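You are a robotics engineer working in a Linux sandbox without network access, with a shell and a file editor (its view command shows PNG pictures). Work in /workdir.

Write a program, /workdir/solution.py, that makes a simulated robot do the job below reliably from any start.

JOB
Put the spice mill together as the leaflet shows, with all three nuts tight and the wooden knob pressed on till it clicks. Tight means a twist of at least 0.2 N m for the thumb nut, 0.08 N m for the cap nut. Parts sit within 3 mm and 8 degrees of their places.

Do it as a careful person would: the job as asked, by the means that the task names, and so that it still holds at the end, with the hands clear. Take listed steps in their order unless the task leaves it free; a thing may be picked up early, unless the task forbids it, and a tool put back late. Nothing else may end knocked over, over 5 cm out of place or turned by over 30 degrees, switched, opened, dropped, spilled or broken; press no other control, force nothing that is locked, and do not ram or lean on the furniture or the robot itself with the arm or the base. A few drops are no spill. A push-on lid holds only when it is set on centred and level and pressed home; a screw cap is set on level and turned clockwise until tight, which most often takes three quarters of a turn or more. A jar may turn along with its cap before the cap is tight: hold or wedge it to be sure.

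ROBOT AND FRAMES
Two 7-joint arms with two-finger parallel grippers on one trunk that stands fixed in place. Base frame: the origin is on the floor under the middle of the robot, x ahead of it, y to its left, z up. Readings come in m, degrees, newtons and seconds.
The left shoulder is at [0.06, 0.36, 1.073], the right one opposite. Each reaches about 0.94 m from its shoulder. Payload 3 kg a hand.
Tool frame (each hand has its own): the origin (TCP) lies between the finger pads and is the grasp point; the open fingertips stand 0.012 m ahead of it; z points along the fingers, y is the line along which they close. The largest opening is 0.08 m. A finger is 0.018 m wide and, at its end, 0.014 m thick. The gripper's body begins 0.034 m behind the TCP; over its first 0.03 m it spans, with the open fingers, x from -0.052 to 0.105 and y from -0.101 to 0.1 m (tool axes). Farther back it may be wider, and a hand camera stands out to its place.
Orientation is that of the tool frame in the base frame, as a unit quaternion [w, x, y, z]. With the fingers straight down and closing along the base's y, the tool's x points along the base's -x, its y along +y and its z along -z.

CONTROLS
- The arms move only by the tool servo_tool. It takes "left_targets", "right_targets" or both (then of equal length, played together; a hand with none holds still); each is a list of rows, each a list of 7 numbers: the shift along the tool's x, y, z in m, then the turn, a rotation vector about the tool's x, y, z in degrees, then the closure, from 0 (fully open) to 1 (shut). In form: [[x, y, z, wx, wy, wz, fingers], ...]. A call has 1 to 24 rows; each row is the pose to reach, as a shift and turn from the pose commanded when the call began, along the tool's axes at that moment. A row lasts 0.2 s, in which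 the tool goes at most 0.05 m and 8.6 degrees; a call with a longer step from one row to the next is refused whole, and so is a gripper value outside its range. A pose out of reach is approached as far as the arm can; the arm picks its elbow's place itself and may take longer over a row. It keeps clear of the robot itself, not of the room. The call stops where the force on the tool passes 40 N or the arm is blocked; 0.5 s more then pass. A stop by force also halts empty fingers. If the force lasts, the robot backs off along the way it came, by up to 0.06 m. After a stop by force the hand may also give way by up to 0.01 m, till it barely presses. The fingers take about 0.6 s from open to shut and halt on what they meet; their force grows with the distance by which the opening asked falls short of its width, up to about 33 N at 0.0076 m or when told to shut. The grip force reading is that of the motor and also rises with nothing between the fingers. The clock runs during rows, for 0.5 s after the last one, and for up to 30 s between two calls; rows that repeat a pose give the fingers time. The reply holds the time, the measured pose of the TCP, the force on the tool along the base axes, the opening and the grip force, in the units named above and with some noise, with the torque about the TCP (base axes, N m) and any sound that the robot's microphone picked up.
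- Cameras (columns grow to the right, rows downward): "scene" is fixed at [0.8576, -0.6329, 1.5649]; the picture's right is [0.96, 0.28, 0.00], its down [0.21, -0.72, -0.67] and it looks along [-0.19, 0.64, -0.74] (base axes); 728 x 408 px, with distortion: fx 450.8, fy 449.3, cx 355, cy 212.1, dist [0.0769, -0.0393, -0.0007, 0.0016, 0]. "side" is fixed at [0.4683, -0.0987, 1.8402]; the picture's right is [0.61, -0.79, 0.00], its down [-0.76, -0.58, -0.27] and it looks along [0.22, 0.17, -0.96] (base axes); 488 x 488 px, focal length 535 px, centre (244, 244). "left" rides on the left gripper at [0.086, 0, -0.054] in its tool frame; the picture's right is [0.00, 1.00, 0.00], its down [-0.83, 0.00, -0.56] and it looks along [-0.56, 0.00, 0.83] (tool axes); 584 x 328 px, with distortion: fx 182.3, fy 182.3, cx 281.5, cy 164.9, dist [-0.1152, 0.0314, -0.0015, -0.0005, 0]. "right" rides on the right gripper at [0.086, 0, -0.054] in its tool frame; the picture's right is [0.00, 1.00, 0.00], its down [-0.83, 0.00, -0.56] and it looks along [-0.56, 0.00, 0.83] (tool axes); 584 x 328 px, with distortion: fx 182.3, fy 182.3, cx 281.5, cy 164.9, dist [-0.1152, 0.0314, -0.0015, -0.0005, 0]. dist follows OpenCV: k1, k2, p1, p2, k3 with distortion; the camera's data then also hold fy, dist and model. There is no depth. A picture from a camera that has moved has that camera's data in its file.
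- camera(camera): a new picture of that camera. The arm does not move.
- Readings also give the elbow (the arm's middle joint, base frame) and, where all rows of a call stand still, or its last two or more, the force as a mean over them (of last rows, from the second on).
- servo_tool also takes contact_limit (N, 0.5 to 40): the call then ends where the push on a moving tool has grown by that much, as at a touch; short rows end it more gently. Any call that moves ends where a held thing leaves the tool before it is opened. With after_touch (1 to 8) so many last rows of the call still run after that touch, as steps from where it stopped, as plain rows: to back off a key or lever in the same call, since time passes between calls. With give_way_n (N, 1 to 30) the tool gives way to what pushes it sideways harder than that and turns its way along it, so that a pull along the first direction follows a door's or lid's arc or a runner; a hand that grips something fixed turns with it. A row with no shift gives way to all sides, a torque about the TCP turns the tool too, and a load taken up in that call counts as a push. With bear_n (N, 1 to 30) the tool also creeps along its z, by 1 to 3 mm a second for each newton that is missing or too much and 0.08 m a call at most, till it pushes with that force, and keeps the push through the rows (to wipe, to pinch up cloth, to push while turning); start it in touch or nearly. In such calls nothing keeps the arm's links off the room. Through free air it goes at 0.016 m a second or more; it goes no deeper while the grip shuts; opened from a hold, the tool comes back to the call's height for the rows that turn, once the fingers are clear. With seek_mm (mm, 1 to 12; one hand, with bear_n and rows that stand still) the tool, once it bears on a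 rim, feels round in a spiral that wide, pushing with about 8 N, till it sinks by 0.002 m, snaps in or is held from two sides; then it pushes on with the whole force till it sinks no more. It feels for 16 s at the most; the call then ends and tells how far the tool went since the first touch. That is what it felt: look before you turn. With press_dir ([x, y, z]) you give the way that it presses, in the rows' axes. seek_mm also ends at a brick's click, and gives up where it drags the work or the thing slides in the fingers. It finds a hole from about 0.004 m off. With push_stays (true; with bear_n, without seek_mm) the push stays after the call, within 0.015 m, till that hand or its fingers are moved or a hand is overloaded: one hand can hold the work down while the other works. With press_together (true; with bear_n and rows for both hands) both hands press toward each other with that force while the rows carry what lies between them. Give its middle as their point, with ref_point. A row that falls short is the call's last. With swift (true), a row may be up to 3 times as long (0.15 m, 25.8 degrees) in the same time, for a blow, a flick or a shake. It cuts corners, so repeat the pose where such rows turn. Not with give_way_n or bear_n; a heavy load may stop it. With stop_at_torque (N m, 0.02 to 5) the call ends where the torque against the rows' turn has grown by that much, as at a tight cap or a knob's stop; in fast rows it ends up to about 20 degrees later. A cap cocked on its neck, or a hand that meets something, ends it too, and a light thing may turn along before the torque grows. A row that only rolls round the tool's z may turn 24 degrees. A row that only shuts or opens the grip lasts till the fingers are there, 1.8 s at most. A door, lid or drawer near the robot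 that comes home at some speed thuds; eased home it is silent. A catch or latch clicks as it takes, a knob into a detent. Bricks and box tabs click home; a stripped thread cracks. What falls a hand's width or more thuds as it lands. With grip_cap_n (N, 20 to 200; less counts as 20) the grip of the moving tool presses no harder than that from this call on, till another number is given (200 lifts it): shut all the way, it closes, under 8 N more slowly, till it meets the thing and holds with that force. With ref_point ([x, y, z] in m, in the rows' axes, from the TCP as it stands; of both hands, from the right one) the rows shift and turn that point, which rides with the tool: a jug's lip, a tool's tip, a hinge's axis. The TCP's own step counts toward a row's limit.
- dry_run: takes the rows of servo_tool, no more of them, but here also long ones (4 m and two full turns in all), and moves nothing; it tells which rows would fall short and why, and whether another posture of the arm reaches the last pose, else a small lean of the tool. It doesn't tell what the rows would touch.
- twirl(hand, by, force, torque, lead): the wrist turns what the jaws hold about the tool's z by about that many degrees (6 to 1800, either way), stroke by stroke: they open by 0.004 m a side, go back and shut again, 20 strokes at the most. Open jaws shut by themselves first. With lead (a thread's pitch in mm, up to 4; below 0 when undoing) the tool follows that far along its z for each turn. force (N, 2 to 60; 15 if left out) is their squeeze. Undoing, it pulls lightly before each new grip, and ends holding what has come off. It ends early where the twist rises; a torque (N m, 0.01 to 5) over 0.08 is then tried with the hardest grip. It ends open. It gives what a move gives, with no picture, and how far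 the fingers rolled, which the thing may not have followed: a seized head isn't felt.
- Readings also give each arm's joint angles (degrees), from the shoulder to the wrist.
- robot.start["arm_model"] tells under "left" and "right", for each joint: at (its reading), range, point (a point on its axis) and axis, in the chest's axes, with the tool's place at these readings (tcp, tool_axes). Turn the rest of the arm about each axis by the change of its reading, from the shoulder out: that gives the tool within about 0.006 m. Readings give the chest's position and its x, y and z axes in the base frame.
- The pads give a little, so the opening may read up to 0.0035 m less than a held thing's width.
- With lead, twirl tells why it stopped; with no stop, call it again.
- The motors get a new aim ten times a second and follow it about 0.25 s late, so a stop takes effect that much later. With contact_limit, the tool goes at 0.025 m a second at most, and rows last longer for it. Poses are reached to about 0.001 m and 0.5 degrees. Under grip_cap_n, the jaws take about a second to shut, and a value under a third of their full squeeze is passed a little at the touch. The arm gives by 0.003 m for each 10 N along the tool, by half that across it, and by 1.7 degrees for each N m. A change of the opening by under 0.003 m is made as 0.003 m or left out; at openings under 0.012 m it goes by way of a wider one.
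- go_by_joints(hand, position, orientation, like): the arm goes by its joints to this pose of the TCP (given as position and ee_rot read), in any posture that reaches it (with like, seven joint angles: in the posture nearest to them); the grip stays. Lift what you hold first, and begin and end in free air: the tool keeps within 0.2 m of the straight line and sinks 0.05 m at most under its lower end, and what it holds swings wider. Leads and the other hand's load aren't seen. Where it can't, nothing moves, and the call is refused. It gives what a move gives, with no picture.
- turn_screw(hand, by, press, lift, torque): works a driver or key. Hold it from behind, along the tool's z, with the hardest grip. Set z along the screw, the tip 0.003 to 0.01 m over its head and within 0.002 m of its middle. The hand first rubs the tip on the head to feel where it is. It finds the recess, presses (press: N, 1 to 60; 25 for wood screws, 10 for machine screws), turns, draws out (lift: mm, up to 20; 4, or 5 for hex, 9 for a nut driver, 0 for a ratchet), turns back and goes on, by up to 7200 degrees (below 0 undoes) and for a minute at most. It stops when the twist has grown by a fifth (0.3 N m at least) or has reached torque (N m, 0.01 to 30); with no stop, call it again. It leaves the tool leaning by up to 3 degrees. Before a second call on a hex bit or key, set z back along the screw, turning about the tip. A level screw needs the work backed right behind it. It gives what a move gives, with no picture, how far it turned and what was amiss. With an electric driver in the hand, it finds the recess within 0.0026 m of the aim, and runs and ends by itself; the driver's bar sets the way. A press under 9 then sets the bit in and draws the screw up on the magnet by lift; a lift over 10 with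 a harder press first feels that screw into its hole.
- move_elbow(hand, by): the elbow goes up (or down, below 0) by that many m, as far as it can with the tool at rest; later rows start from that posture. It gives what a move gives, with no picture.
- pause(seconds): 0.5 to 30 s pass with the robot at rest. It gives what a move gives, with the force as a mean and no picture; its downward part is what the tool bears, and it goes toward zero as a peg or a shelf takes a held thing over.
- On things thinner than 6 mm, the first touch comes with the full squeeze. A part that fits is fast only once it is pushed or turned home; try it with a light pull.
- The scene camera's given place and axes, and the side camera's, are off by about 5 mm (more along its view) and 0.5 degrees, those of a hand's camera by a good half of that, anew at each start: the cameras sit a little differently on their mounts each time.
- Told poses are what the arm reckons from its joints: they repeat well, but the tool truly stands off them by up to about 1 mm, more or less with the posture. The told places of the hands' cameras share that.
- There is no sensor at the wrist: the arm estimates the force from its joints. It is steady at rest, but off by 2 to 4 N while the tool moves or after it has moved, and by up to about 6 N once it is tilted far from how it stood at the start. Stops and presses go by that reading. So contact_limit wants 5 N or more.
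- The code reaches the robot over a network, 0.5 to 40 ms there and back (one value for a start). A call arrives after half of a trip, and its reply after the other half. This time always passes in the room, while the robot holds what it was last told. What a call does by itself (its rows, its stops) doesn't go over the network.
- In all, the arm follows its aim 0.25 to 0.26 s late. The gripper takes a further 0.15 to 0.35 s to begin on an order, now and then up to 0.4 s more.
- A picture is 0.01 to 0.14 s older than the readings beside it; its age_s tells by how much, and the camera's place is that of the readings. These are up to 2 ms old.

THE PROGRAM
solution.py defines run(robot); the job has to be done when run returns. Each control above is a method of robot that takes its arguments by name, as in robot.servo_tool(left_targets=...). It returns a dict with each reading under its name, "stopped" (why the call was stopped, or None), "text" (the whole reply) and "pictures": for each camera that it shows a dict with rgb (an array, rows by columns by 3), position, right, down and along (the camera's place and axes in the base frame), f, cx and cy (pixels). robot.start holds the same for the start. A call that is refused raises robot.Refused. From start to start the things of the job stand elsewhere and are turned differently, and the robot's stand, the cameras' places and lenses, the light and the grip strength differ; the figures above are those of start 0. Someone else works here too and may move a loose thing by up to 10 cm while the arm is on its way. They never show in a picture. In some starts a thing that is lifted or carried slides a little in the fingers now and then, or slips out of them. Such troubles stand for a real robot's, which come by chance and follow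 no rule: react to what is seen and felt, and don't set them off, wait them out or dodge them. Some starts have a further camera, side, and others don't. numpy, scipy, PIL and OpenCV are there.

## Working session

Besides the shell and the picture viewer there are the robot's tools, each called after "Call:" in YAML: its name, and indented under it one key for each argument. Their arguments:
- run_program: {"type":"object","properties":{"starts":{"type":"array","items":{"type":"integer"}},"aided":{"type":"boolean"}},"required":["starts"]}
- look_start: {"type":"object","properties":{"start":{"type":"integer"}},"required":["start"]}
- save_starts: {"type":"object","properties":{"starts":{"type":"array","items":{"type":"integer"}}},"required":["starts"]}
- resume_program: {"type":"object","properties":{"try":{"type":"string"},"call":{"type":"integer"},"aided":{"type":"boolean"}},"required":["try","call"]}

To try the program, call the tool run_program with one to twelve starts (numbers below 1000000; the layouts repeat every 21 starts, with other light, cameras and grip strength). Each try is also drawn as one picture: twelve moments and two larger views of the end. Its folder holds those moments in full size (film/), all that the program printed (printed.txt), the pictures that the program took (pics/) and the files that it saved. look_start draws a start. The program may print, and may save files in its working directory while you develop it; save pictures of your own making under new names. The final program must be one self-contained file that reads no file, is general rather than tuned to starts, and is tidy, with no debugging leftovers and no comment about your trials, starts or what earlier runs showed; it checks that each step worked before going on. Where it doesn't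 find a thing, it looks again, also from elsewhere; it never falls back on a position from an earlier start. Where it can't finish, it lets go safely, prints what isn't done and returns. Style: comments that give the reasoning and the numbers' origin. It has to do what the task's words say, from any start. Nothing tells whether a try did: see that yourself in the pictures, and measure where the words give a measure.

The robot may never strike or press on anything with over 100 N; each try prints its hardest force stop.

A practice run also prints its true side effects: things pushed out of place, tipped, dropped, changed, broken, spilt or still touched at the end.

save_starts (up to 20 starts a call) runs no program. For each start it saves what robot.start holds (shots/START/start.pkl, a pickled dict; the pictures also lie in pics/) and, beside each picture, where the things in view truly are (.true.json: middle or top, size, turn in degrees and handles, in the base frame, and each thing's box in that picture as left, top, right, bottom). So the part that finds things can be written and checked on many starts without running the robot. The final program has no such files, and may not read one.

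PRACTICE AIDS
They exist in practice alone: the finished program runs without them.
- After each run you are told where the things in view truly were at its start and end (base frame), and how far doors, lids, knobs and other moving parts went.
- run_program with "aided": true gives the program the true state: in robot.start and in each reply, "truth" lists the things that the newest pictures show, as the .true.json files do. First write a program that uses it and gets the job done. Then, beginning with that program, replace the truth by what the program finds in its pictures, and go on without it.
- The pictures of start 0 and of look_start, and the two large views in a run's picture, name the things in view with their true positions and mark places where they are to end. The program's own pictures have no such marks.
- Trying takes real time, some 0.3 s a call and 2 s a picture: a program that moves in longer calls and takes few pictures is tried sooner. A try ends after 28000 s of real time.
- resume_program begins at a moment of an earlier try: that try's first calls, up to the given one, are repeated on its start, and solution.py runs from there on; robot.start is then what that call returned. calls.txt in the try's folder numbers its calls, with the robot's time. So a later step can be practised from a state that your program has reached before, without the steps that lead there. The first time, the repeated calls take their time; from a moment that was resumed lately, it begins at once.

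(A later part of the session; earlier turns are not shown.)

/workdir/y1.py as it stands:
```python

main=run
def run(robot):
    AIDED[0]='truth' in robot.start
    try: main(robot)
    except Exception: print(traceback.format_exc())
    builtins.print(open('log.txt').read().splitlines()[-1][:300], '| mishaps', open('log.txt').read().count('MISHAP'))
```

View /tmp/a.png

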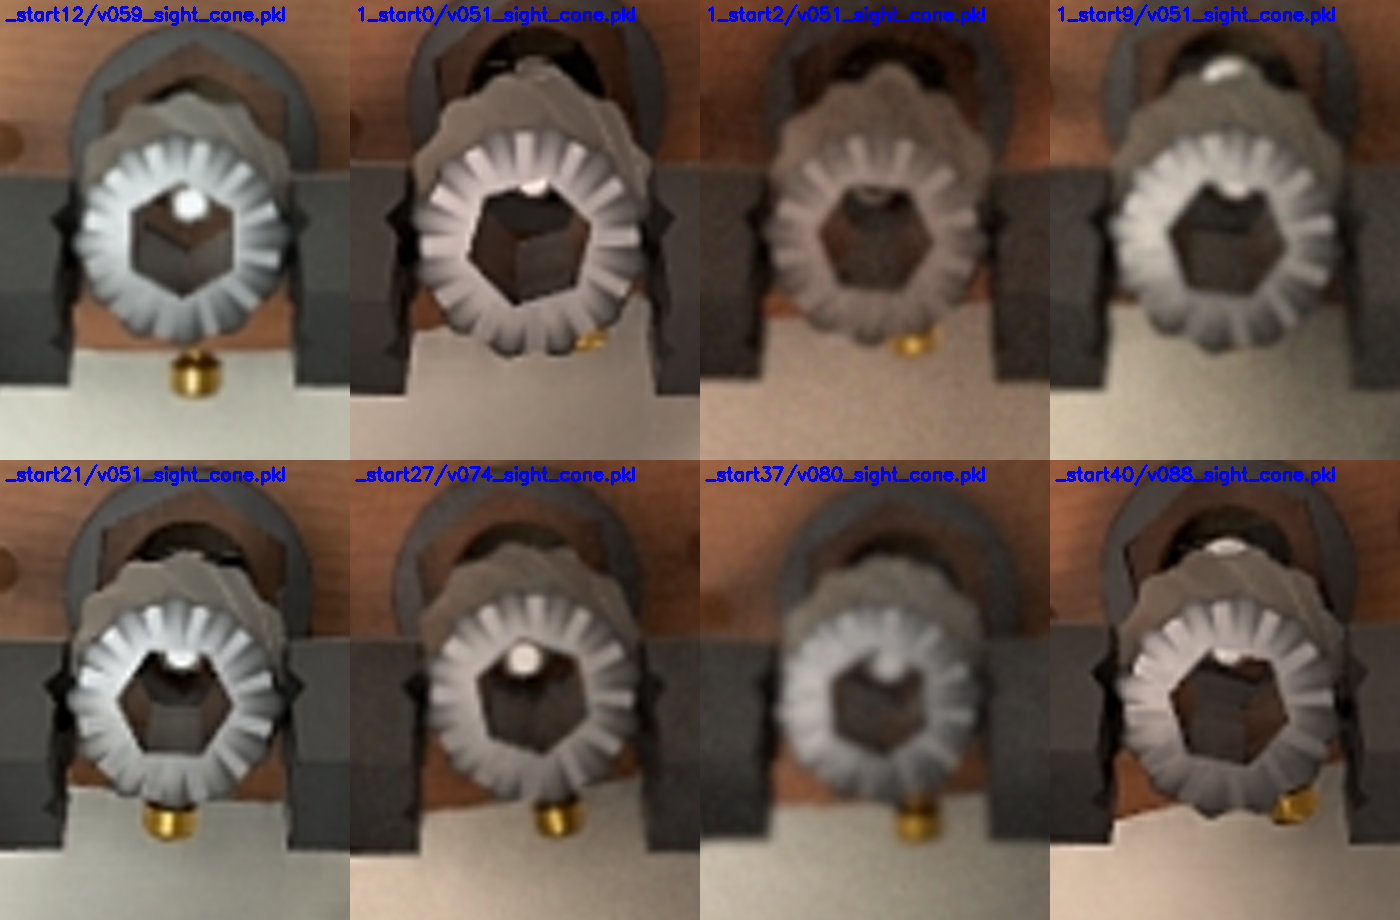

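```bash
cd /workdir; cat mk.sh; wc -l src/*.py dv.py y1.py; cat src/a_geom.py src/b_models.py
```

```text
#!/bin/bash
cd /workdir; cat src/[a-y]_*.py > lib.py
   227 src/a_geom.py
    42 src/b_models.py
   198 src/c_view.py
   138 src/d_arm.py
   210 src/e_plan.py
   106 src/f_find.py
    94 src/g_bench.py
   217 src/h_eyes.py
   212 src/i_hands.py
   336 src/j_job.py
    96 dv.py
     7 y1.py
  1883 total
import itertools
from functools import cached_property

import cv2
import numpy as np
from scipy.ndimage import binary_fill_holes, map_coordinates, maximum_filter
from scipy.optimize import least_squares
from scipy.spatial import Delaunay, cKDTree
from scipy.spatial.transform import Rotation

# Lengths are millimetres and angles degrees throughout; only class Arm speaks metres to the robot.
X, Y, Z = np.eye(3)


def turn(axis, degrees):
    return Rotation.from_rotvec(np.asarray(axis, float) * degrees, degrees=True).as_matrix()


def heading(degrees):
    return np.array([np.cos(np.radians(degrees)), np.sin(np.radians(degrees)), 0.0])


def bearing(vector):
    return float(np.degrees(np.arctan2(vector[1], vector[0])))


def wrap(degrees, period=360.0):
    return (degrees + period / 2) % period - period / 2


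def flat(vector):
    return float(np.hypot(vector[0], vector[1]))


def unit(vectors):
    return vectors / (np.linalg.norm(vectors, axis=-1, keepdims=True) + 1e-12)


class Pose:
    """A rigid placement: rotation R and origin p."""

    def __init__(self, p=(0, 0, 0), R=np.eye(3)):
        self.p, self.R = np.array(p, float), np.array(R, float)

    @staticmethod
    def upright(p, yaw=0.0):
        return Pose(p, turn(Z, yaw))

    def __matmul__(self, other):
        return Pose(self.p + self.R @ other.p, self.R @ other.R)

    def __call__(self, points):
        return np.asarray(points, float) @ self.R.T + self.p

    def inverse(self):
        return Pose(-self.R.T @ self.p, self.R.T)

    def shifted(self, by):
        return Pose(self.p + by, self.R)

    def turned(self, axis, degrees, about=None):
        about, R = self.p if about is None else about, turn(axis, degrees)
        return Pose(about + R @ (self.p - about), R @ self.R)

    def angle_to(self, other):
        return float(np.degrees(Rotation.from_matrix(self.R.T @ other.R).magnitude()))

    def toward(self, other, share):
        spin = Rotation.from_matrix(self.R.T @ other.R).as_rotvec() * share
        return Pose(self.p + (other.p - self.p) * share, self.R @ Rotation.from_rotvec(spin).as_matrix())

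    @property
    def yaw(self):
        return bearing(self.R[:, 0])

    @property
    def lean(self):
        return float(np.degrees(np.arccos(np.clip(self.R[2, 2], -1, 1))))


class Round:
    """An upright cylinder or cone from z0 to z1, of diameter d0 below and d1 above."""

    def __init__(self, d0, z0, z1, d1=None, at=(0, 0), cut=False):
        self.r0, self.r1 = d0 / 2, (d0 if d1 is None else d1) / 2
        self.z0, self.z1, self.at, self.cut = z0, z1, np.array([*at, 0.0]), cut

    def depth(self, points):
        """How far points lie outside (below 0: inside), roughly."""
        z = points[..., 2]
        radius = self.r0 + (self.r1 - self.r0) * np.clip((z - self.z0) / (self.z1 - self.z0), 0, 1)
        out = np.hypot(points[..., 0] - self.at[0], points[..., 1] - self.at[1]) - radius
        return np.maximum(out, np.maximum(self.z0 - z, z - self.z1))

    def creases(self, step):
        for radius, z in ((self.r0, self.z0), (self.r1, self.z1)):
            angle = np.linspace(0, 2 * np.pi, max(12, int(2 * np.pi * radius / step)), endpoint=False)
            out = np.c_[np.cos(angle), np.sin(angle), 0 * angle]
            yield self.at + out * radius + Z * z, np.cross(Z, out)

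    def outlines(self, eye, step):
        """The two lines along which sight rays from eye graze the side."""
        eye = eye - self.at
        radius = self.r0 + (self.r1 - self.r0) * (eye[2] - self.z0) / (self.z1 - self.z0)
        if abs(radius) < flat(eye):
            for side in (-1, 1):
                out = heading(bearing(eye) + side * np.degrees(np.arccos(radius / flat(eye))))
                yield segment(self.at + out * self.r0 + Z * self.z0, self.at + out * self.r1 + Z * self.z1, step)


class Prism:
    """An upright prism over a convex polygon whose corners run anticlockwise."""

    def __init__(self, corners, z0, z1, cut=False):
        self.corners, self.z0, self.z1, self.cut = np.array(corners, float), z0, z1, cut
        along = unit(np.roll(self.corners, -1, 0) - self.corners)
        self.normals = np.c_[along[:, 1], -along[:, 0]]
        self.offsets = (self.normals * self.corners).sum(1)

    def depth(self, points):
        out = np.maximum(self.z0 - points[..., 2], points[..., 2] - self.z1)
        for (nx, ny), offset in zip(self.normals, self.offsets):
            out = np.maximum(out, points[..., 0] * nx + points[..., 1] * ny - offset)
        return out

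    def creases(self, step):
        for a, b in zip(self.corners, np.roll(self.corners, -1, 0)):
            yield segment([*a, self.z0], [*b, self.z0], step)
            yield segment([*a, self.z1], [*b, self.z1], step)
            yield segment([*a, self.z0], [*a, self.z1], step)

    def outlines(self, eye, step):
        return ()


def segment(a, b, step):
    a, b = np.array(a, float), np.array(b, float)
    count = max(2, int(np.linalg.norm(b - a) / step))
    return a + np.outer((np.arange(count) + 0.5) / count, b - a), np.tile(unit(b - a), (count, 1))


def box(x0, x1, y0, y1, z0, z1, cut=False):
    return Prism([(x0, y0), (x1, y0), (x1, y1), (x0, y1)], z0, z1, cut)


def hexagon(across_flats, z0, z1, cut=False):
    """A hexagon with two flats facing along x, as on all keyed parts of the mill."""
    return Prism([heading(30 + 60 * k)[:2] * across_flats / np.sqrt(3) for k in range(6)], z0, z1, cut)


class Shape:
    """A solid made by adding and cutting pieces in turn, with the edges that a camera can see on it."""

    def __init__(self, *pieces, step=1.2):
        self.pieces, self.step = pieces, step
        points, tangents = (np.vstack(c) for c in zip(*(c for p in pieces for c in p.creases(step))))
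        # The share of a small circle round an edge that lies in the solid tells a sharp crease from
        # a shallow one, and both from lines that are buried or in the air.
        a = unit(np.cross(tangents, [0.3, 0.2, 1.0]))
        angle = (np.arange(24)[:, None, None] + 0.37) * np.pi / 12
        ring = points + 0.3 * (a * np.cos(angle) + np.cross(tangents, a) * np.sin(angle))
        share = (self.depth(ring) < 0).mean(0)
        real = (share > 0.05) & (share < 0.95) & (abs(share - 0.5) > 0.03)
        self.points, self.tangents, self.sharp = points[real], tangents[real], abs(share[real] - 0.5) > 0.15
        self.low, self.high = self.points.min(0), self.points.max(0)
        self.radius = float(np.hypot(*self.points[:, :2].T).max())
        # Points all over the surface, 4 mm apart, for the hand's clearance.
        grid = np.stack(np.meshgrid(*(np.arange(a - 1, b + 3, 4.0) for a, b in zip(self.low, self.high))), -1).reshape(-1, 3)
        grid = grid[abs(self.depth(grid)) <= 2]
        slope = unit(np.stack([self.depth(grid + 0.05 * e) - self.depth(grid - 0.05 * e) for e in (X, Y, Z)], 1))
        self.skin = np.vstack([grid - slope * self.depth(grid)[:, None], self.points[::2]])

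    def depth(self, points):
        out = np.full(points.shape[:-1], 1e6)
        for piece in self.pieces:
            out = np.maximum(out, -piece.depth(points)) if piece.cut else np.minimum(out, piece.depth(points))
        return out

    @cached_property
    def corners(self):
        """For each added piece, points whose hull it is."""
        return [np.vstack([line for line, _ in piece.creases(self.step)]) for piece in self.pieces if not piece.cut]

    @cached_property
    def middle(self):
        """The centre of gravity."""
        grid = self.low + (self.high - self.low) * (np.indices((40, 40, 40)).reshape(3, -1).T + 0.5) / 40
        return grid[self.depth(grid) < 0].mean(0)

    def blocks(self, points, eye, margin=-0.12):
        """Whether the solid, grown by margin, stands between each of points and eye."""
        rays = unit(eye - points) + 1e-9
        ends = (np.stack([self.low - 2 - margin, self.high + 2 + margin])[:, None] - points) / rays
        near = np.maximum(ends.min(0).max(1), 0.5)
        far = np.minimum(ends.max(0).min(1), np.linalg.norm(eye - points, axis=1))
        blocked, crossing = np.zeros(len(points), bool), far > near
        steps = near[crossing] + (far - near)[crossing] * np.linspace(0, 1, 48)[:, None] ** 1.7
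        blocked[crossing] = (self.depth(points[crossing] + steps[..., None] * rays[crossing]) < margin).any(0)
        return blocked

    def edges(self, eye):
        """Points and tangents of the sharp creases and the outlines that are seen from eye."""
        behind = self.points + unit(self.points - eye) * np.array([0.5, 1.5])[:, None, None]
        wanted = self.sharp | (self.depth(behind) > 0).all(0)
        points, tangents = [self.points[wanted]], [self.tangents[wanted]]
        for piece in self.pieces:
            if not piece.cut:
                for line, along in piece.outlines(eye, self.step):
                    bare = abs(self.depth(line)) < 0.05
                    points.append(line[bare])
                    tangents.append(along[bare])
        points, tangents = np.vstack(points), np.vstack(tangents)
        seen = ~self.blocks(points, eye)
        return points[seen], tangents[seen]


def rests(shape, period):
    """The ways in which shape can lie on a table, least tilted first, as poses with its middle over the origin."""
    found, points = [], shape.points - shape.middle
    for toward in range(0, min(period, 271), 90):
        turns = [turn(Y, tilt) @ turn(Z, -toward) for tilt in range(-8, 189)]
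        height = np.array([-(points @ R[2]).min() for R in turns])
        # A rest is a least height of the middle, which a tilt of 8 degrees either way raises by a hundredth or more.
        found += [Pose(Z * height[i] - turns[i] @ shape.middle, turns[i]) for i in range(8, 189)
                  if height[i] == height[i - 8:i + 9].min() and min(height[i - 8], height[i + 8]) > 1.011 * height[i]]
    found.sort(key=lambda rest: rest.lean)
    return [rest for i, rest in enumerate(found) if all(rest.R[2] @ other.R[2] < 0.97 for other in found[:i])]


def lathe(*profile):
    """Pieces of a turned body from (diameter, height) pairs, bottom to top."""
    return [Round(d0, z0, z1, d1) for (d0, z0), (d1, z1) in zip(profile, profile[1:]) if z1 > z0]


def bore(diameter, z0, z1, top=None, at=(0, 0)):
    return Round(diameter, z0 - 0.01, z1 + 0.01, top, at, cut=True)


TABLE = 740.0
STUDS = (-50.0, 50.0)
CASE = Shape(box(-74.5, 74.5, -64.5, 64.5, 0, 14), box(-63, 63, -52, 52, 14, 84),
             box(-27.9, 27.9, -52.01, 40, 14, 52.6, cut=True), Round(62, 84, 93), hexagon(46.1, 84, 93.01, cut=True),
             bore(34, 60, 84), Round(16, 60, 80), bore(10, 60, 80),
             *(Round(d, z0, z1, at=(x, 0)) for x in STUDS for d, z0, z1 in ((11.8, 84, 140), (5.6, 140, 160))), step=2)
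HOLDER = Shape(box(-30, 30, -30, 30, 0, 26), bore(10, 7, 26), step=1.5)
SHAFT = Shape(Round(9.4, 0, 19), Round(16, 19, 23), hexagon(10, 23, 40.6), Round(9.4, 40.6, 110.5),
              hexagon(7.9, 110.5, 120.8), Round(5.6, 120.8, 130.5))
DRAWER = Shape(box(-26, 26, 0, 83, 0, 36), box(-22.7, 22.7, 3.5, 80.2, 1.5, 36.01, cut=True),
               box(-29.5, 29.5, -8.8, 0, 0, 43), box(-7.9, 7.9, -25.5, -16.2, 19, 24), step=2)
CONE = Shape(Round(29, 0, 24.4, 21.6), hexagon(10.6, -0.01, 24.41, cut=True), step=0.8)
RING = Shape(hexagon(44.6, 0, 21.3), bore(34.4, 0, 21.3, 33.3))
HOPPER = Shape(Round(59.6, 0, 12), Round(59.6, 12, 41.7, 82.3), bore(53.4, 12, 41.7, 76.1), bore(40.7, 0, 12), step=2)
BRIDGE = Shape(box(-62.8, 62.8, -13, 13, 0, 10), bore(17, 0, 10), *(bore(7.2, 0, 10, at=(x, 0)) for x in STUDS))
BUSH = Shape(Round(15.5, 0, 10), Round(23.8, 10, 20), bore(10.1, 0, 20))
NUT = Shape(Round(15.5, 0, 5), Round(26.8, 5, 15), bore(6.4, 0, 15))
SPACER = Shape(Round(27.8, 0, 12), bore(10.4, 0, 12))
CRANK = Shape(Round(24.3, 0, 10), box(0, 85, -6.2, 6.2, 0, 8.3), Round(19.5, 0, 10, at=(85, 0)),
              Round(5.5, 10, 26, at=(85, 0)), hexagon(8.6, -0.01, 10.01, cut=True))
CAP = Shape(*lathe((26.2, 0), (26.2, 16), (21.6, 19.3), (10, 21)))
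KNOB = Shape(*lathe((18.8, 0), (18.8, 17), (25.8, 21.5), (25.8, 30.5), (21, 32.5), (12, 34)))
LEAFLET, LEAFLET_LEAN = Shape(box(-210, 210, 0, 4, 0, 306), step=5), 30

FINGER = Shape(box(-9, 9, 0, 14.5, -9, 12), box(-10, 10, 2, 20, -22, -6), box(-11, 11, 6, 27, -36, -18), step=3)
PALM = Shape(box(-20, 20, -101, 101, -60, -34), step=8)
CAMERA = Pose([86, 0, -54], np.c_[[0, 1, 0], [-0.8271, 0, -0.5621], [-0.5621, 0, 0.8271]])


def hand_pieces(width):
    return [(PALM, Pose()), (FINGER, Pose(Y * width / 2)), (FINGER, Pose.upright(-Y * width / 2, 180))]
```

```bash
cd /workdir; cat src/c_view.py src/d_arm.py
```

```text
def grown(mask, pixels):
    return cv2.dilate(mask, cv2.getStructuringElement(cv2.MORPH_ELLIPSE, (2 * pixels + 1,) * 2))


class View:
    """One picture with its camera. mount corrects the told place of the camera; tool and width say where the hand was."""

    def __init__(self, picture, mount=None, tool=None, width=0.0):
        self.rgb = np.asarray(picture["rgb"], np.float32)
        left, _, right = np.linalg.svd(np.c_[picture["right"], picture["down"], picture["along"]])
        self.told = Pose(np.asarray(picture["position"]) * 1000, left @ right)
        self.camera = self.told @ (mount or Pose())
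        self.focal = np.array([picture["f"], picture.get("fy", picture["f"])], float)
        self.centre = np.array([picture["cx"], picture["cy"]], float)
        self.dist = np.array(picture.get("dist", np.zeros(5)), float)
        self.tool, self.width = tool, width
        self.smooth = cv2.GaussianBlur(self.rgb, (0, 0), 0.6)

    def project(self, points, camera=None):
        local = (camera or self.camera).inverse()(points)
        x, y = (local[..., i] / np.maximum(local[..., 2], 1.0) for i in (0, 1))
        k1, k2, p1, p2, k3 = self.dist
        r2 = np.minimum(x * x + y * y, 6.0)  # the lens polynomial holds only within the picture
        scale = 1 + r2 * (k1 + r2 * (k2 + r2 * k3))
        bent = np.stack([x * scale + 2 * p1 * x * y + p2 * (r2 + 2 * x * x),
                         y * scale + 2 * p2 * x * y + p1 * (r2 + 2 * y * y)], -1)
        return bent * self.focal + self.centre

    def shows(self, points, hiding=(), border=4):
        """Which points lie in the picture, clear of the hand and of the (shape, pose) pairs in hiding."""
        pixel = self.project(points)
        ok = (pixel > border).all(-1) & (pixel < np.array(self.rgb.shape[1::-1]) - 1 - border).all(-1)
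        if self.tool is not None:
            hiding = [*hiding, *((shape, self.tool @ pose) for shape, pose in hand_pieces(self.width))]
        for shape, pose in hiding:
            local = pose.inverse()
            ok[ok] = ~shape.blocks(local(points[ok]), local(self.camera.p), margin=1.0)
        return ok

    def worth(self, points):
        """Near and steep views tell most about things on the table; 1 is straight down from 300 mm."""
        rays = self.camera.p - points
        return (300 * rays[..., 2] / (rays ** 2).sum(-1)) ** 2

    def silhouette(self, shape, pose):
        mask = np.zeros(self.rgb.shape[:2], np.uint8)
        for corners in shape.corners:
            pixels = np.clip(self.project(pose(corners)), -3000, 3000)
            cv2.fillConvexPoly(mask, cv2.convexHull(np.rint(pixels * 8).astype(np.int32)), 1, shift=3)
        return mask

    def uncovered(self, hiding):
        """1 where the picture shows neither the hand nor one of the (shape, pose) pairs in hiding."""
        hand = [(shape, self.tool @ pose) for shape, pose in hand_pieces(self.width)]
        return 1 - np.float32(grown(np.max([self.silhouette(*thing) for thing in (*hand, *hiding)], axis=0), 1))

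    @cached_property
    def tones(self):
        """Each pixel's hue, saturation and brightness against the table, which is the brightest large surface."""
        least = self.smooth.min(2)
        low, high = np.percentile(least, (70, 95))
        white = np.median(self.smooth[(least >= low) & (least <= high)], axis=0)
        rgb = np.float32(self.smooth * white.mean() / white)
        hsv = cv2.cvtColor(rgb, cv2.COLOR_RGB2HSV)
        # Closing wipes out dark parts, up to 45 pixels wide, and keeps the arms' broad shadows.
        table = cv2.morphologyEx(cv2.medianBlur(np.uint8(np.clip(rgb.min(2), 0, 255)), 9), cv2.MORPH_CLOSE, np.ones((45, 45), np.uint8))
        return hsv[..., 0], hsv[..., 1], rgb.mean(2) / (cv2.blur(np.float32(table), (15, 15)) + 1)

    def colours(self, pixels):
        return np.stack([map_coordinates(self.smooth[..., c], [pixels[..., 1], pixels[..., 0]], order=1, mode="nearest")
                         for c in range(3)], -1)


class Trace:
    """The edges of a shape as one view should show them, with the picture's contrast across each."""

    STEP = 0.5  # pixels between samples across an edge

    def __init__(self, view, shape, pose, span, hiding=()):
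        points, tangents = shape.edges(pose.inverse()(view.camera.p))
        seen = view.shows(pose(points), hiding)
        points, tangents = points[seen], tangents[seen]
        pixels = view.project(pose(points))
        along = view.project(pose(points + tangents)) - pixels
        # An edge that points at the camera has no direction in the picture.
        broad = np.linalg.norm(along, axis=1) * np.linalg.norm(pose(points) - view.camera.p, axis=1) > 0.25 * view.focal[0]
        self.view, self.points, self.pixels, along = view, points[broad], pixels[broad], unit(along[broad])
        self.normals = np.c_[-along[:, 1], along[:, 0]]
        self.offsets = np.arange(-span, span + 0.01, self.STEP)
        across = np.arange(-span - 0.5, span + 0.51, self.STEP)[:, None] * self.normals[:, None]
        colour = sum(view.colours((self.pixels + side * along)[:, None] + across) for side in (-0.9, 0, 0.9)) / 3
        # Contrast counts relative to brightness, so that edges in the shade weigh as much as lit ones.
        level = colour.mean((1, 2))[:, None] + 40
        self.contrast = np.linalg.norm(colour[:, 2:] - colour[:, :-2], axis=2) / level

    def shift(self, pose, camera=None):
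        """How many pixels each edge moves across itself when the shape takes another pose."""
        return ((self.view.project(pose(self.points), camera) - self.pixels) * self.normals).sum(1)

    def support(self, shifts):
        """The summed edge evidence, at most 1 a point, for each row of shifts."""
        index = np.rint((shifts - self.offsets[0]) / self.STEP).astype(int)
        inside = (index >= 0) & (index < len(self.offsets))
        evidence = self.contrast / (self.contrast + 0.12)
        return (evidence[np.arange(len(self.points)), np.clip(index, 0, len(self.offsets) - 1)] * inside).sum(-1)

    def peaks(self, spread):
        """The offset of the likeliest real edge for each point, and a weight that is 0 where there is none."""
        c, rows = self.contrast, np.arange(len(self.points))
        is_peak = (c[:, 1:-1] >= c[:, :-2]) & (c[:, 1:-1] > c[:, 2:])
        merit = is_peak * c[:, 1:-1] * np.exp(-0.5 * (self.offsets[1:-1] / spread) ** 2)
        best = merit.argmax(1) + 1
        before, top, after = c[rows, best - 1], c[rows, best], c[rows, best + 1]
        found = self.offsets[best] + self.STEP * 0.5 * (before - after) / np.minimum(before - 2 * top + after, -1e-9)
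        weight = (merit.max(1) > 0) * np.clip((top - 0.03) / 0.15, 0, 1)
        return np.where(weight > 0, found, 0.0), weight


def displaced(pose, freedoms, amounts):
    """pose moved by amounts along freedoms: ("slide", direction, reach) or ("spin", axis, reach, centre)."""
    moved = pose
    for (kind, axis, _, *centre), amount in zip(freedoms, amounts):
        moved = moved.shifted(axis * amount) if kind == "slide" else moved.turned(axis, amount, *centre)
    return moved


def on_top(reach, yaw_reach=None):
    """The freedoms of a thing that stands upright."""
    return [("slide", X, reach), ("slide", Y, reach)] + ([] if yaw_reach is None else [("spin", Z, yaw_reach)])


def fit(views, shape, pose, freedoms, hiding=()):
    """Fit shape to the edges in views, starting from pose.

    Each freedom is first searched on a grid as far as its reach, then all are refined together.
    Returns the pose and the share of the expected edges that were found within a pixel of it.
    """
    def linear(traces):
        return [np.stack([t.shift(displaced(pose, freedoms, 0.1 * e)) / 0.1 for e in np.eye(len(freedoms))], 1) for t in traces]

    def trace(span):
        return [t for t in (Trace(v, shape, pose, span, hiding) for v in views) if len(t.points) > 5]

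    reach = np.array([f[2] for f in freedoms], float)
    traces = trace(3)
    if traces and reach.any():
        rates = np.max([np.percentile(abs(j), 90, axis=0) for j in linear(traces)], axis=0)
        traces = trace(min(30, int(np.linalg.norm(rates * reach)) + 2))
        # One grid step moves the edges by about a pixel.
        axes = [np.linspace(-r, r, 2 * min(int(np.ceil(r * rate)), 10) + 1) for r, rate in zip(reach, rates)]
        grid = np.array(list(itertools.product(*axes)))
        score = sum(np.concatenate([t.support(part @ j.T) for part in np.array_split(grid, len(grid) // 500 + 1)])
                    for t, j in zip(traces, linear(traces)))
        pose = displaced(pose, freedoms, grid[np.argmax(score)])
    quality = 0.0
    for spread in (1.5, 1.0, 0.8):
        traces = trace(3)
        if not traces:
            return pose, 0.0
        slopes = np.vstack(linear(traces))
        found, weight = (np.concatenate(c) for c in zip(*(t.peaks(spread) for t in traces)))
        amounts = np.zeros(len(freedoms))
        for _ in range(6):
            w = weight / (1 + ((found - slopes @ amounts) / (0.5 * spread)) ** 2)
            amounts = np.linalg.solve((slopes.T * w) @ slopes + 0.05 * np.eye(len(freedoms)), (slopes.T * w) @ found)
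        pose = displaced(pose, freedoms, amounts)
        quality = float(((abs(found - slopes @ amounts) < 1.0) * np.minimum(1, 3 * weight)).mean())
    return pose, quality


def fit_mount(views, mount, shape, pose, spreads):
    """Where a hand's camera truly sits, from views of one standing shape; edges are sought within each of spreads in turn.

    Returns the mount (the true camera in the told camera's axes), the shape's pose and the share of edges found.
    """
    for view in views:
        view.camera = view.told @ mount

    def moved(amounts):
        step = Pose(amounts[:3], Rotation.from_rotvec(amounts[3:6], degrees=True).as_matrix())
        return mount @ step, displaced(pose, on_top(0, 0), amounts[6:])

    for spread in spreads:
        traces = [Trace(view, shape, pose, int(2 * spread) + 2) for view in views]
        traces = [trace for trace in traces if len(trace.points) > 5]
        found, weight = (np.concatenate(c) for c in zip(*(t.peaks(spread) for t in traces)))

        def misses(amounts):
            camera, place = moved(amounts)
            return weight * (np.concatenate([t.shift(place, t.view.told @ camera) for t in traces]) - found)

        best = least_squares(misses, np.zeros(9), loss="cauchy", f_scale=0.5 * spread)
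        mount, pose = moved(best.x)
        for view in views:
            view.camera = view.told @ mount
    return mount, pose, float(((abs(best.fun) < 1) * np.minimum(1, 3 * weight)).mean())


def pointing(toward, tilt=0.0, roll=0.0):
    """The tool's axes with its camera side toward a bearing, and the fingers tilted from straight down that way."""
    return turn(Z, toward) @ turn(Y, -tilt) @ np.diag([1.0, -1.0, -1.0]) @ turn(X, roll)


def stretch(shoulder, pose):
    """How far the wrist must be from the shoulder: it lies 207 mm behind the TCP and 88 mm off the tool's axis."""
    arm = pose.p - pose.R[:, 2] * 207 - shoulder
    along = arm @ pose.R[:, 2]
    return float(np.hypot(along, np.sqrt(max(arm @ arm - along ** 2, 0)) - 88))


class Arm:
    """One arm. Every move is planned from the measured pose, so errors don't add up."""

    def __init__(self, robot, name):
        self.robot, self.name, self.side = robot, name, 1 if name == "left" else -1
        self.shoulder = np.array([60.0, 360.0 * self.side, 1073.0])
        self.reply, self.mount = robot.start, Pose()
        self.model = robot.start["arm_model"][name]
        self.load, self.held = None, None  # the part in the fingers, and its pose in the tool's axes
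        self.closure, self.heard = float(np.clip(1 - self.width / 80, 0, 1)), ""

    def read(self, key):
        return self.reply[f"{self.name}_{key}"]

    @property
    def pose(self):
        w, x, y, z = self.read("ee_rot")
        return Pose(np.array(self.read("position")) * 1000, Rotation.from_quat([x, y, z, w]).as_matrix())

    @property
    def width(self):
        return self.read("gripper_width") * 1000

    @property
    def empty(self):
        """Whether the jaws have shut on nothing; the thinnest hold, the hopper's wall, reads about 3 mm."""
        return self.width < 1.5

    def rows(self, poses):
        here, rows, last = self.pose.inverse(), [], np.zeros(3)
        for step in (here @ pose for pose in poses):
            # Past half a turn the rotation vector has to grow on, not flip over.
            spin = Rotation.from_matrix(step.R).as_rotvec(degrees=True)
            last = min(spin, spin - 360 * unit(spin), key=lambda option: np.linalg.norm(option - last))
            rows.append([*map(float, step.p / 1000), *map(float, last), self.closure])
        return rows

    def servo(self, rows, **options):
        self.reply = self.robot.servo_tool(**{f"{self.name}_targets": rows}, **options)
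        self.closure = rows[-1][6]
        self.heard += str(self.reply.get("heard", ""))
        return not self.reply["stopped"] and not any("out of reach" in key for key in self.reply)

    def play(self, poses, **options):
        """Follow poses; False if the arm was stopped or fell short."""
        return all(self.servo(self.rows(poses[i:i + 24]), **options) for i in range(0, len(poses), 24))

    def winding(self, pose):
        """The bearing of the tool's x, counted so that the wrist's dead zone is never crossed."""
        middle = bearing(pose.p - self.shoulder) + 132 * self.side
        return middle + wrap(bearing(pose.R[:, 1]) + 90 - middle)

    def between(self, a, b, step=35.0, swing=7.0):
        """Poses from a to b, the TCP in a straight line and the wrist turning the way that it can."""
        spin = self.winding(b) - self.winding(a)
        unspun = b.turned(Z, -spin)
        count = int(max(1, np.ceil(np.linalg.norm(b.p - a.p) / step), np.ceil(np.hypot(spin, a.angle_to(unspun)) / swing)))
        return [a.toward(unspun, k / count).turned(Z, spin * k / count) for k in range(1, count + 1)]

    def drawn_in(self, a, b, step=25.0, swing=6.0):
        """The poses between a and b, drawn in toward the shoulder where a turning wrist would be out of reach."""
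        limit = max(705, stretch(self.shoulder, a), stretch(self.shoulder, b)) + 1
        poses = []
        for pose in self.between(a, b, step, swing):
            while stretch(self.shoulder, pose) > limit:
                pose = pose.shifted(-2 * heading(bearing(pose.p - self.shoulder)))
            poses.append(pose)
        return poses

    def move(self, *goals, step=25.0, **options):
        """Go through goals; False if the arm was stopped or fell short."""
        return all(self.play(self.drawn_in(self.pose, goal, step), **options) for goal in goals)

    def settle(self, goal, within=0.6):
        """Go to goal, and take up what the servo leaves over."""
        for _ in range(3):
            if np.linalg.norm(self.pose.p - goal.p) < within and self.pose.angle_to(goal) < 0.3:
                break
            if not self.move(goal, step=5, contact_limit=10):
                break

    def withdraw(self, by):
        """Draw the hand slowly out of a tight place. A finger that rubs on something is given three tries to get by."""
        goal = self.pose.shifted(by)
        return any(self.move(goal, step=5, contact_limit=10) for _ in range(3))

    def can(self, *goals):
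        """Whether the joints allow the way through goals from the posture that the arm has now."""
        stations = [self.pose, *goals]
        poses = [pose for a, b in zip(stations, goals) for pose in self.drawn_in(a, b, step=150, swing=30)]
        reply = self.robot.dry_run(**{f"{self.name}_targets": self.rows(poses[:24])})
        return not any("fall short" in key for key in reply)

    def tool_at(self, joints):
        """The tool's pose at these joint angles."""
        chain, model = Pose(Z * self.shoulder[2]), self.model
        for angle, at, point, axis in zip(joints, model["at"], np.array(model["point"]) * 1000, model["axis"]):
            chain = chain @ Pose().turned(unit(np.array(axis)), angle - at, point)
        return chain @ Pose(np.array(model["tcp"]) * 1000, Rotation.from_matrix(np.transpose(model["tool_axes"])).as_matrix())

    def posture(self, tool):
        """Joint angles that reach tool with the elbow up and the forearm little rolled, or None if there are none."""
        def misses(joints):
            miss = tool.inverse() @ self.tool_at(joints)
            return [*miss.p, *(3 * Rotation.from_matrix(miss.R).as_rotvec(degrees=True)), joints[2] / 50, joints[4] / 100]

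        out = bearing(tool.p - self.shoulder)
        low, high = np.transpose(self.model["range"]) + [[4], [-4]]
        first = np.clip([-out * self.side, 45, 0, 85, 0, 30, (self.winding(tool) - out) * self.side - 180], low + 1, high - 1)
        best = least_squares(misses, first, bounds=(low, high), ftol=1e-3)
        return best.x if np.linalg.norm(best.fun[:6]) < 1 else None

    def unwind(self, goal):
        """Go to goal by the joints, into a plain posture."""
        joints, (x, y, z, w) = self.posture(goal), Rotation.from_matrix(goal.R).as_quat()
        self.reply = self.robot.go_by_joints(hand=self.name, position=(goal.p / 1000).tolist(), orientation=[float(c) for c in (w, x, y, z)],
                                             **({} if joints is None else {"like": joints.tolist()}))

    def fingers(self, width, **options):
        self.servo([[0.0] * 6 + [float(np.clip(1 - width / 80, 0, 1))]], **options)

    def look(self):
        picture = self.robot.camera(camera=self.name)["pictures"][self.name]
        return View(picture, self.mount, self.pose, self.width)
```

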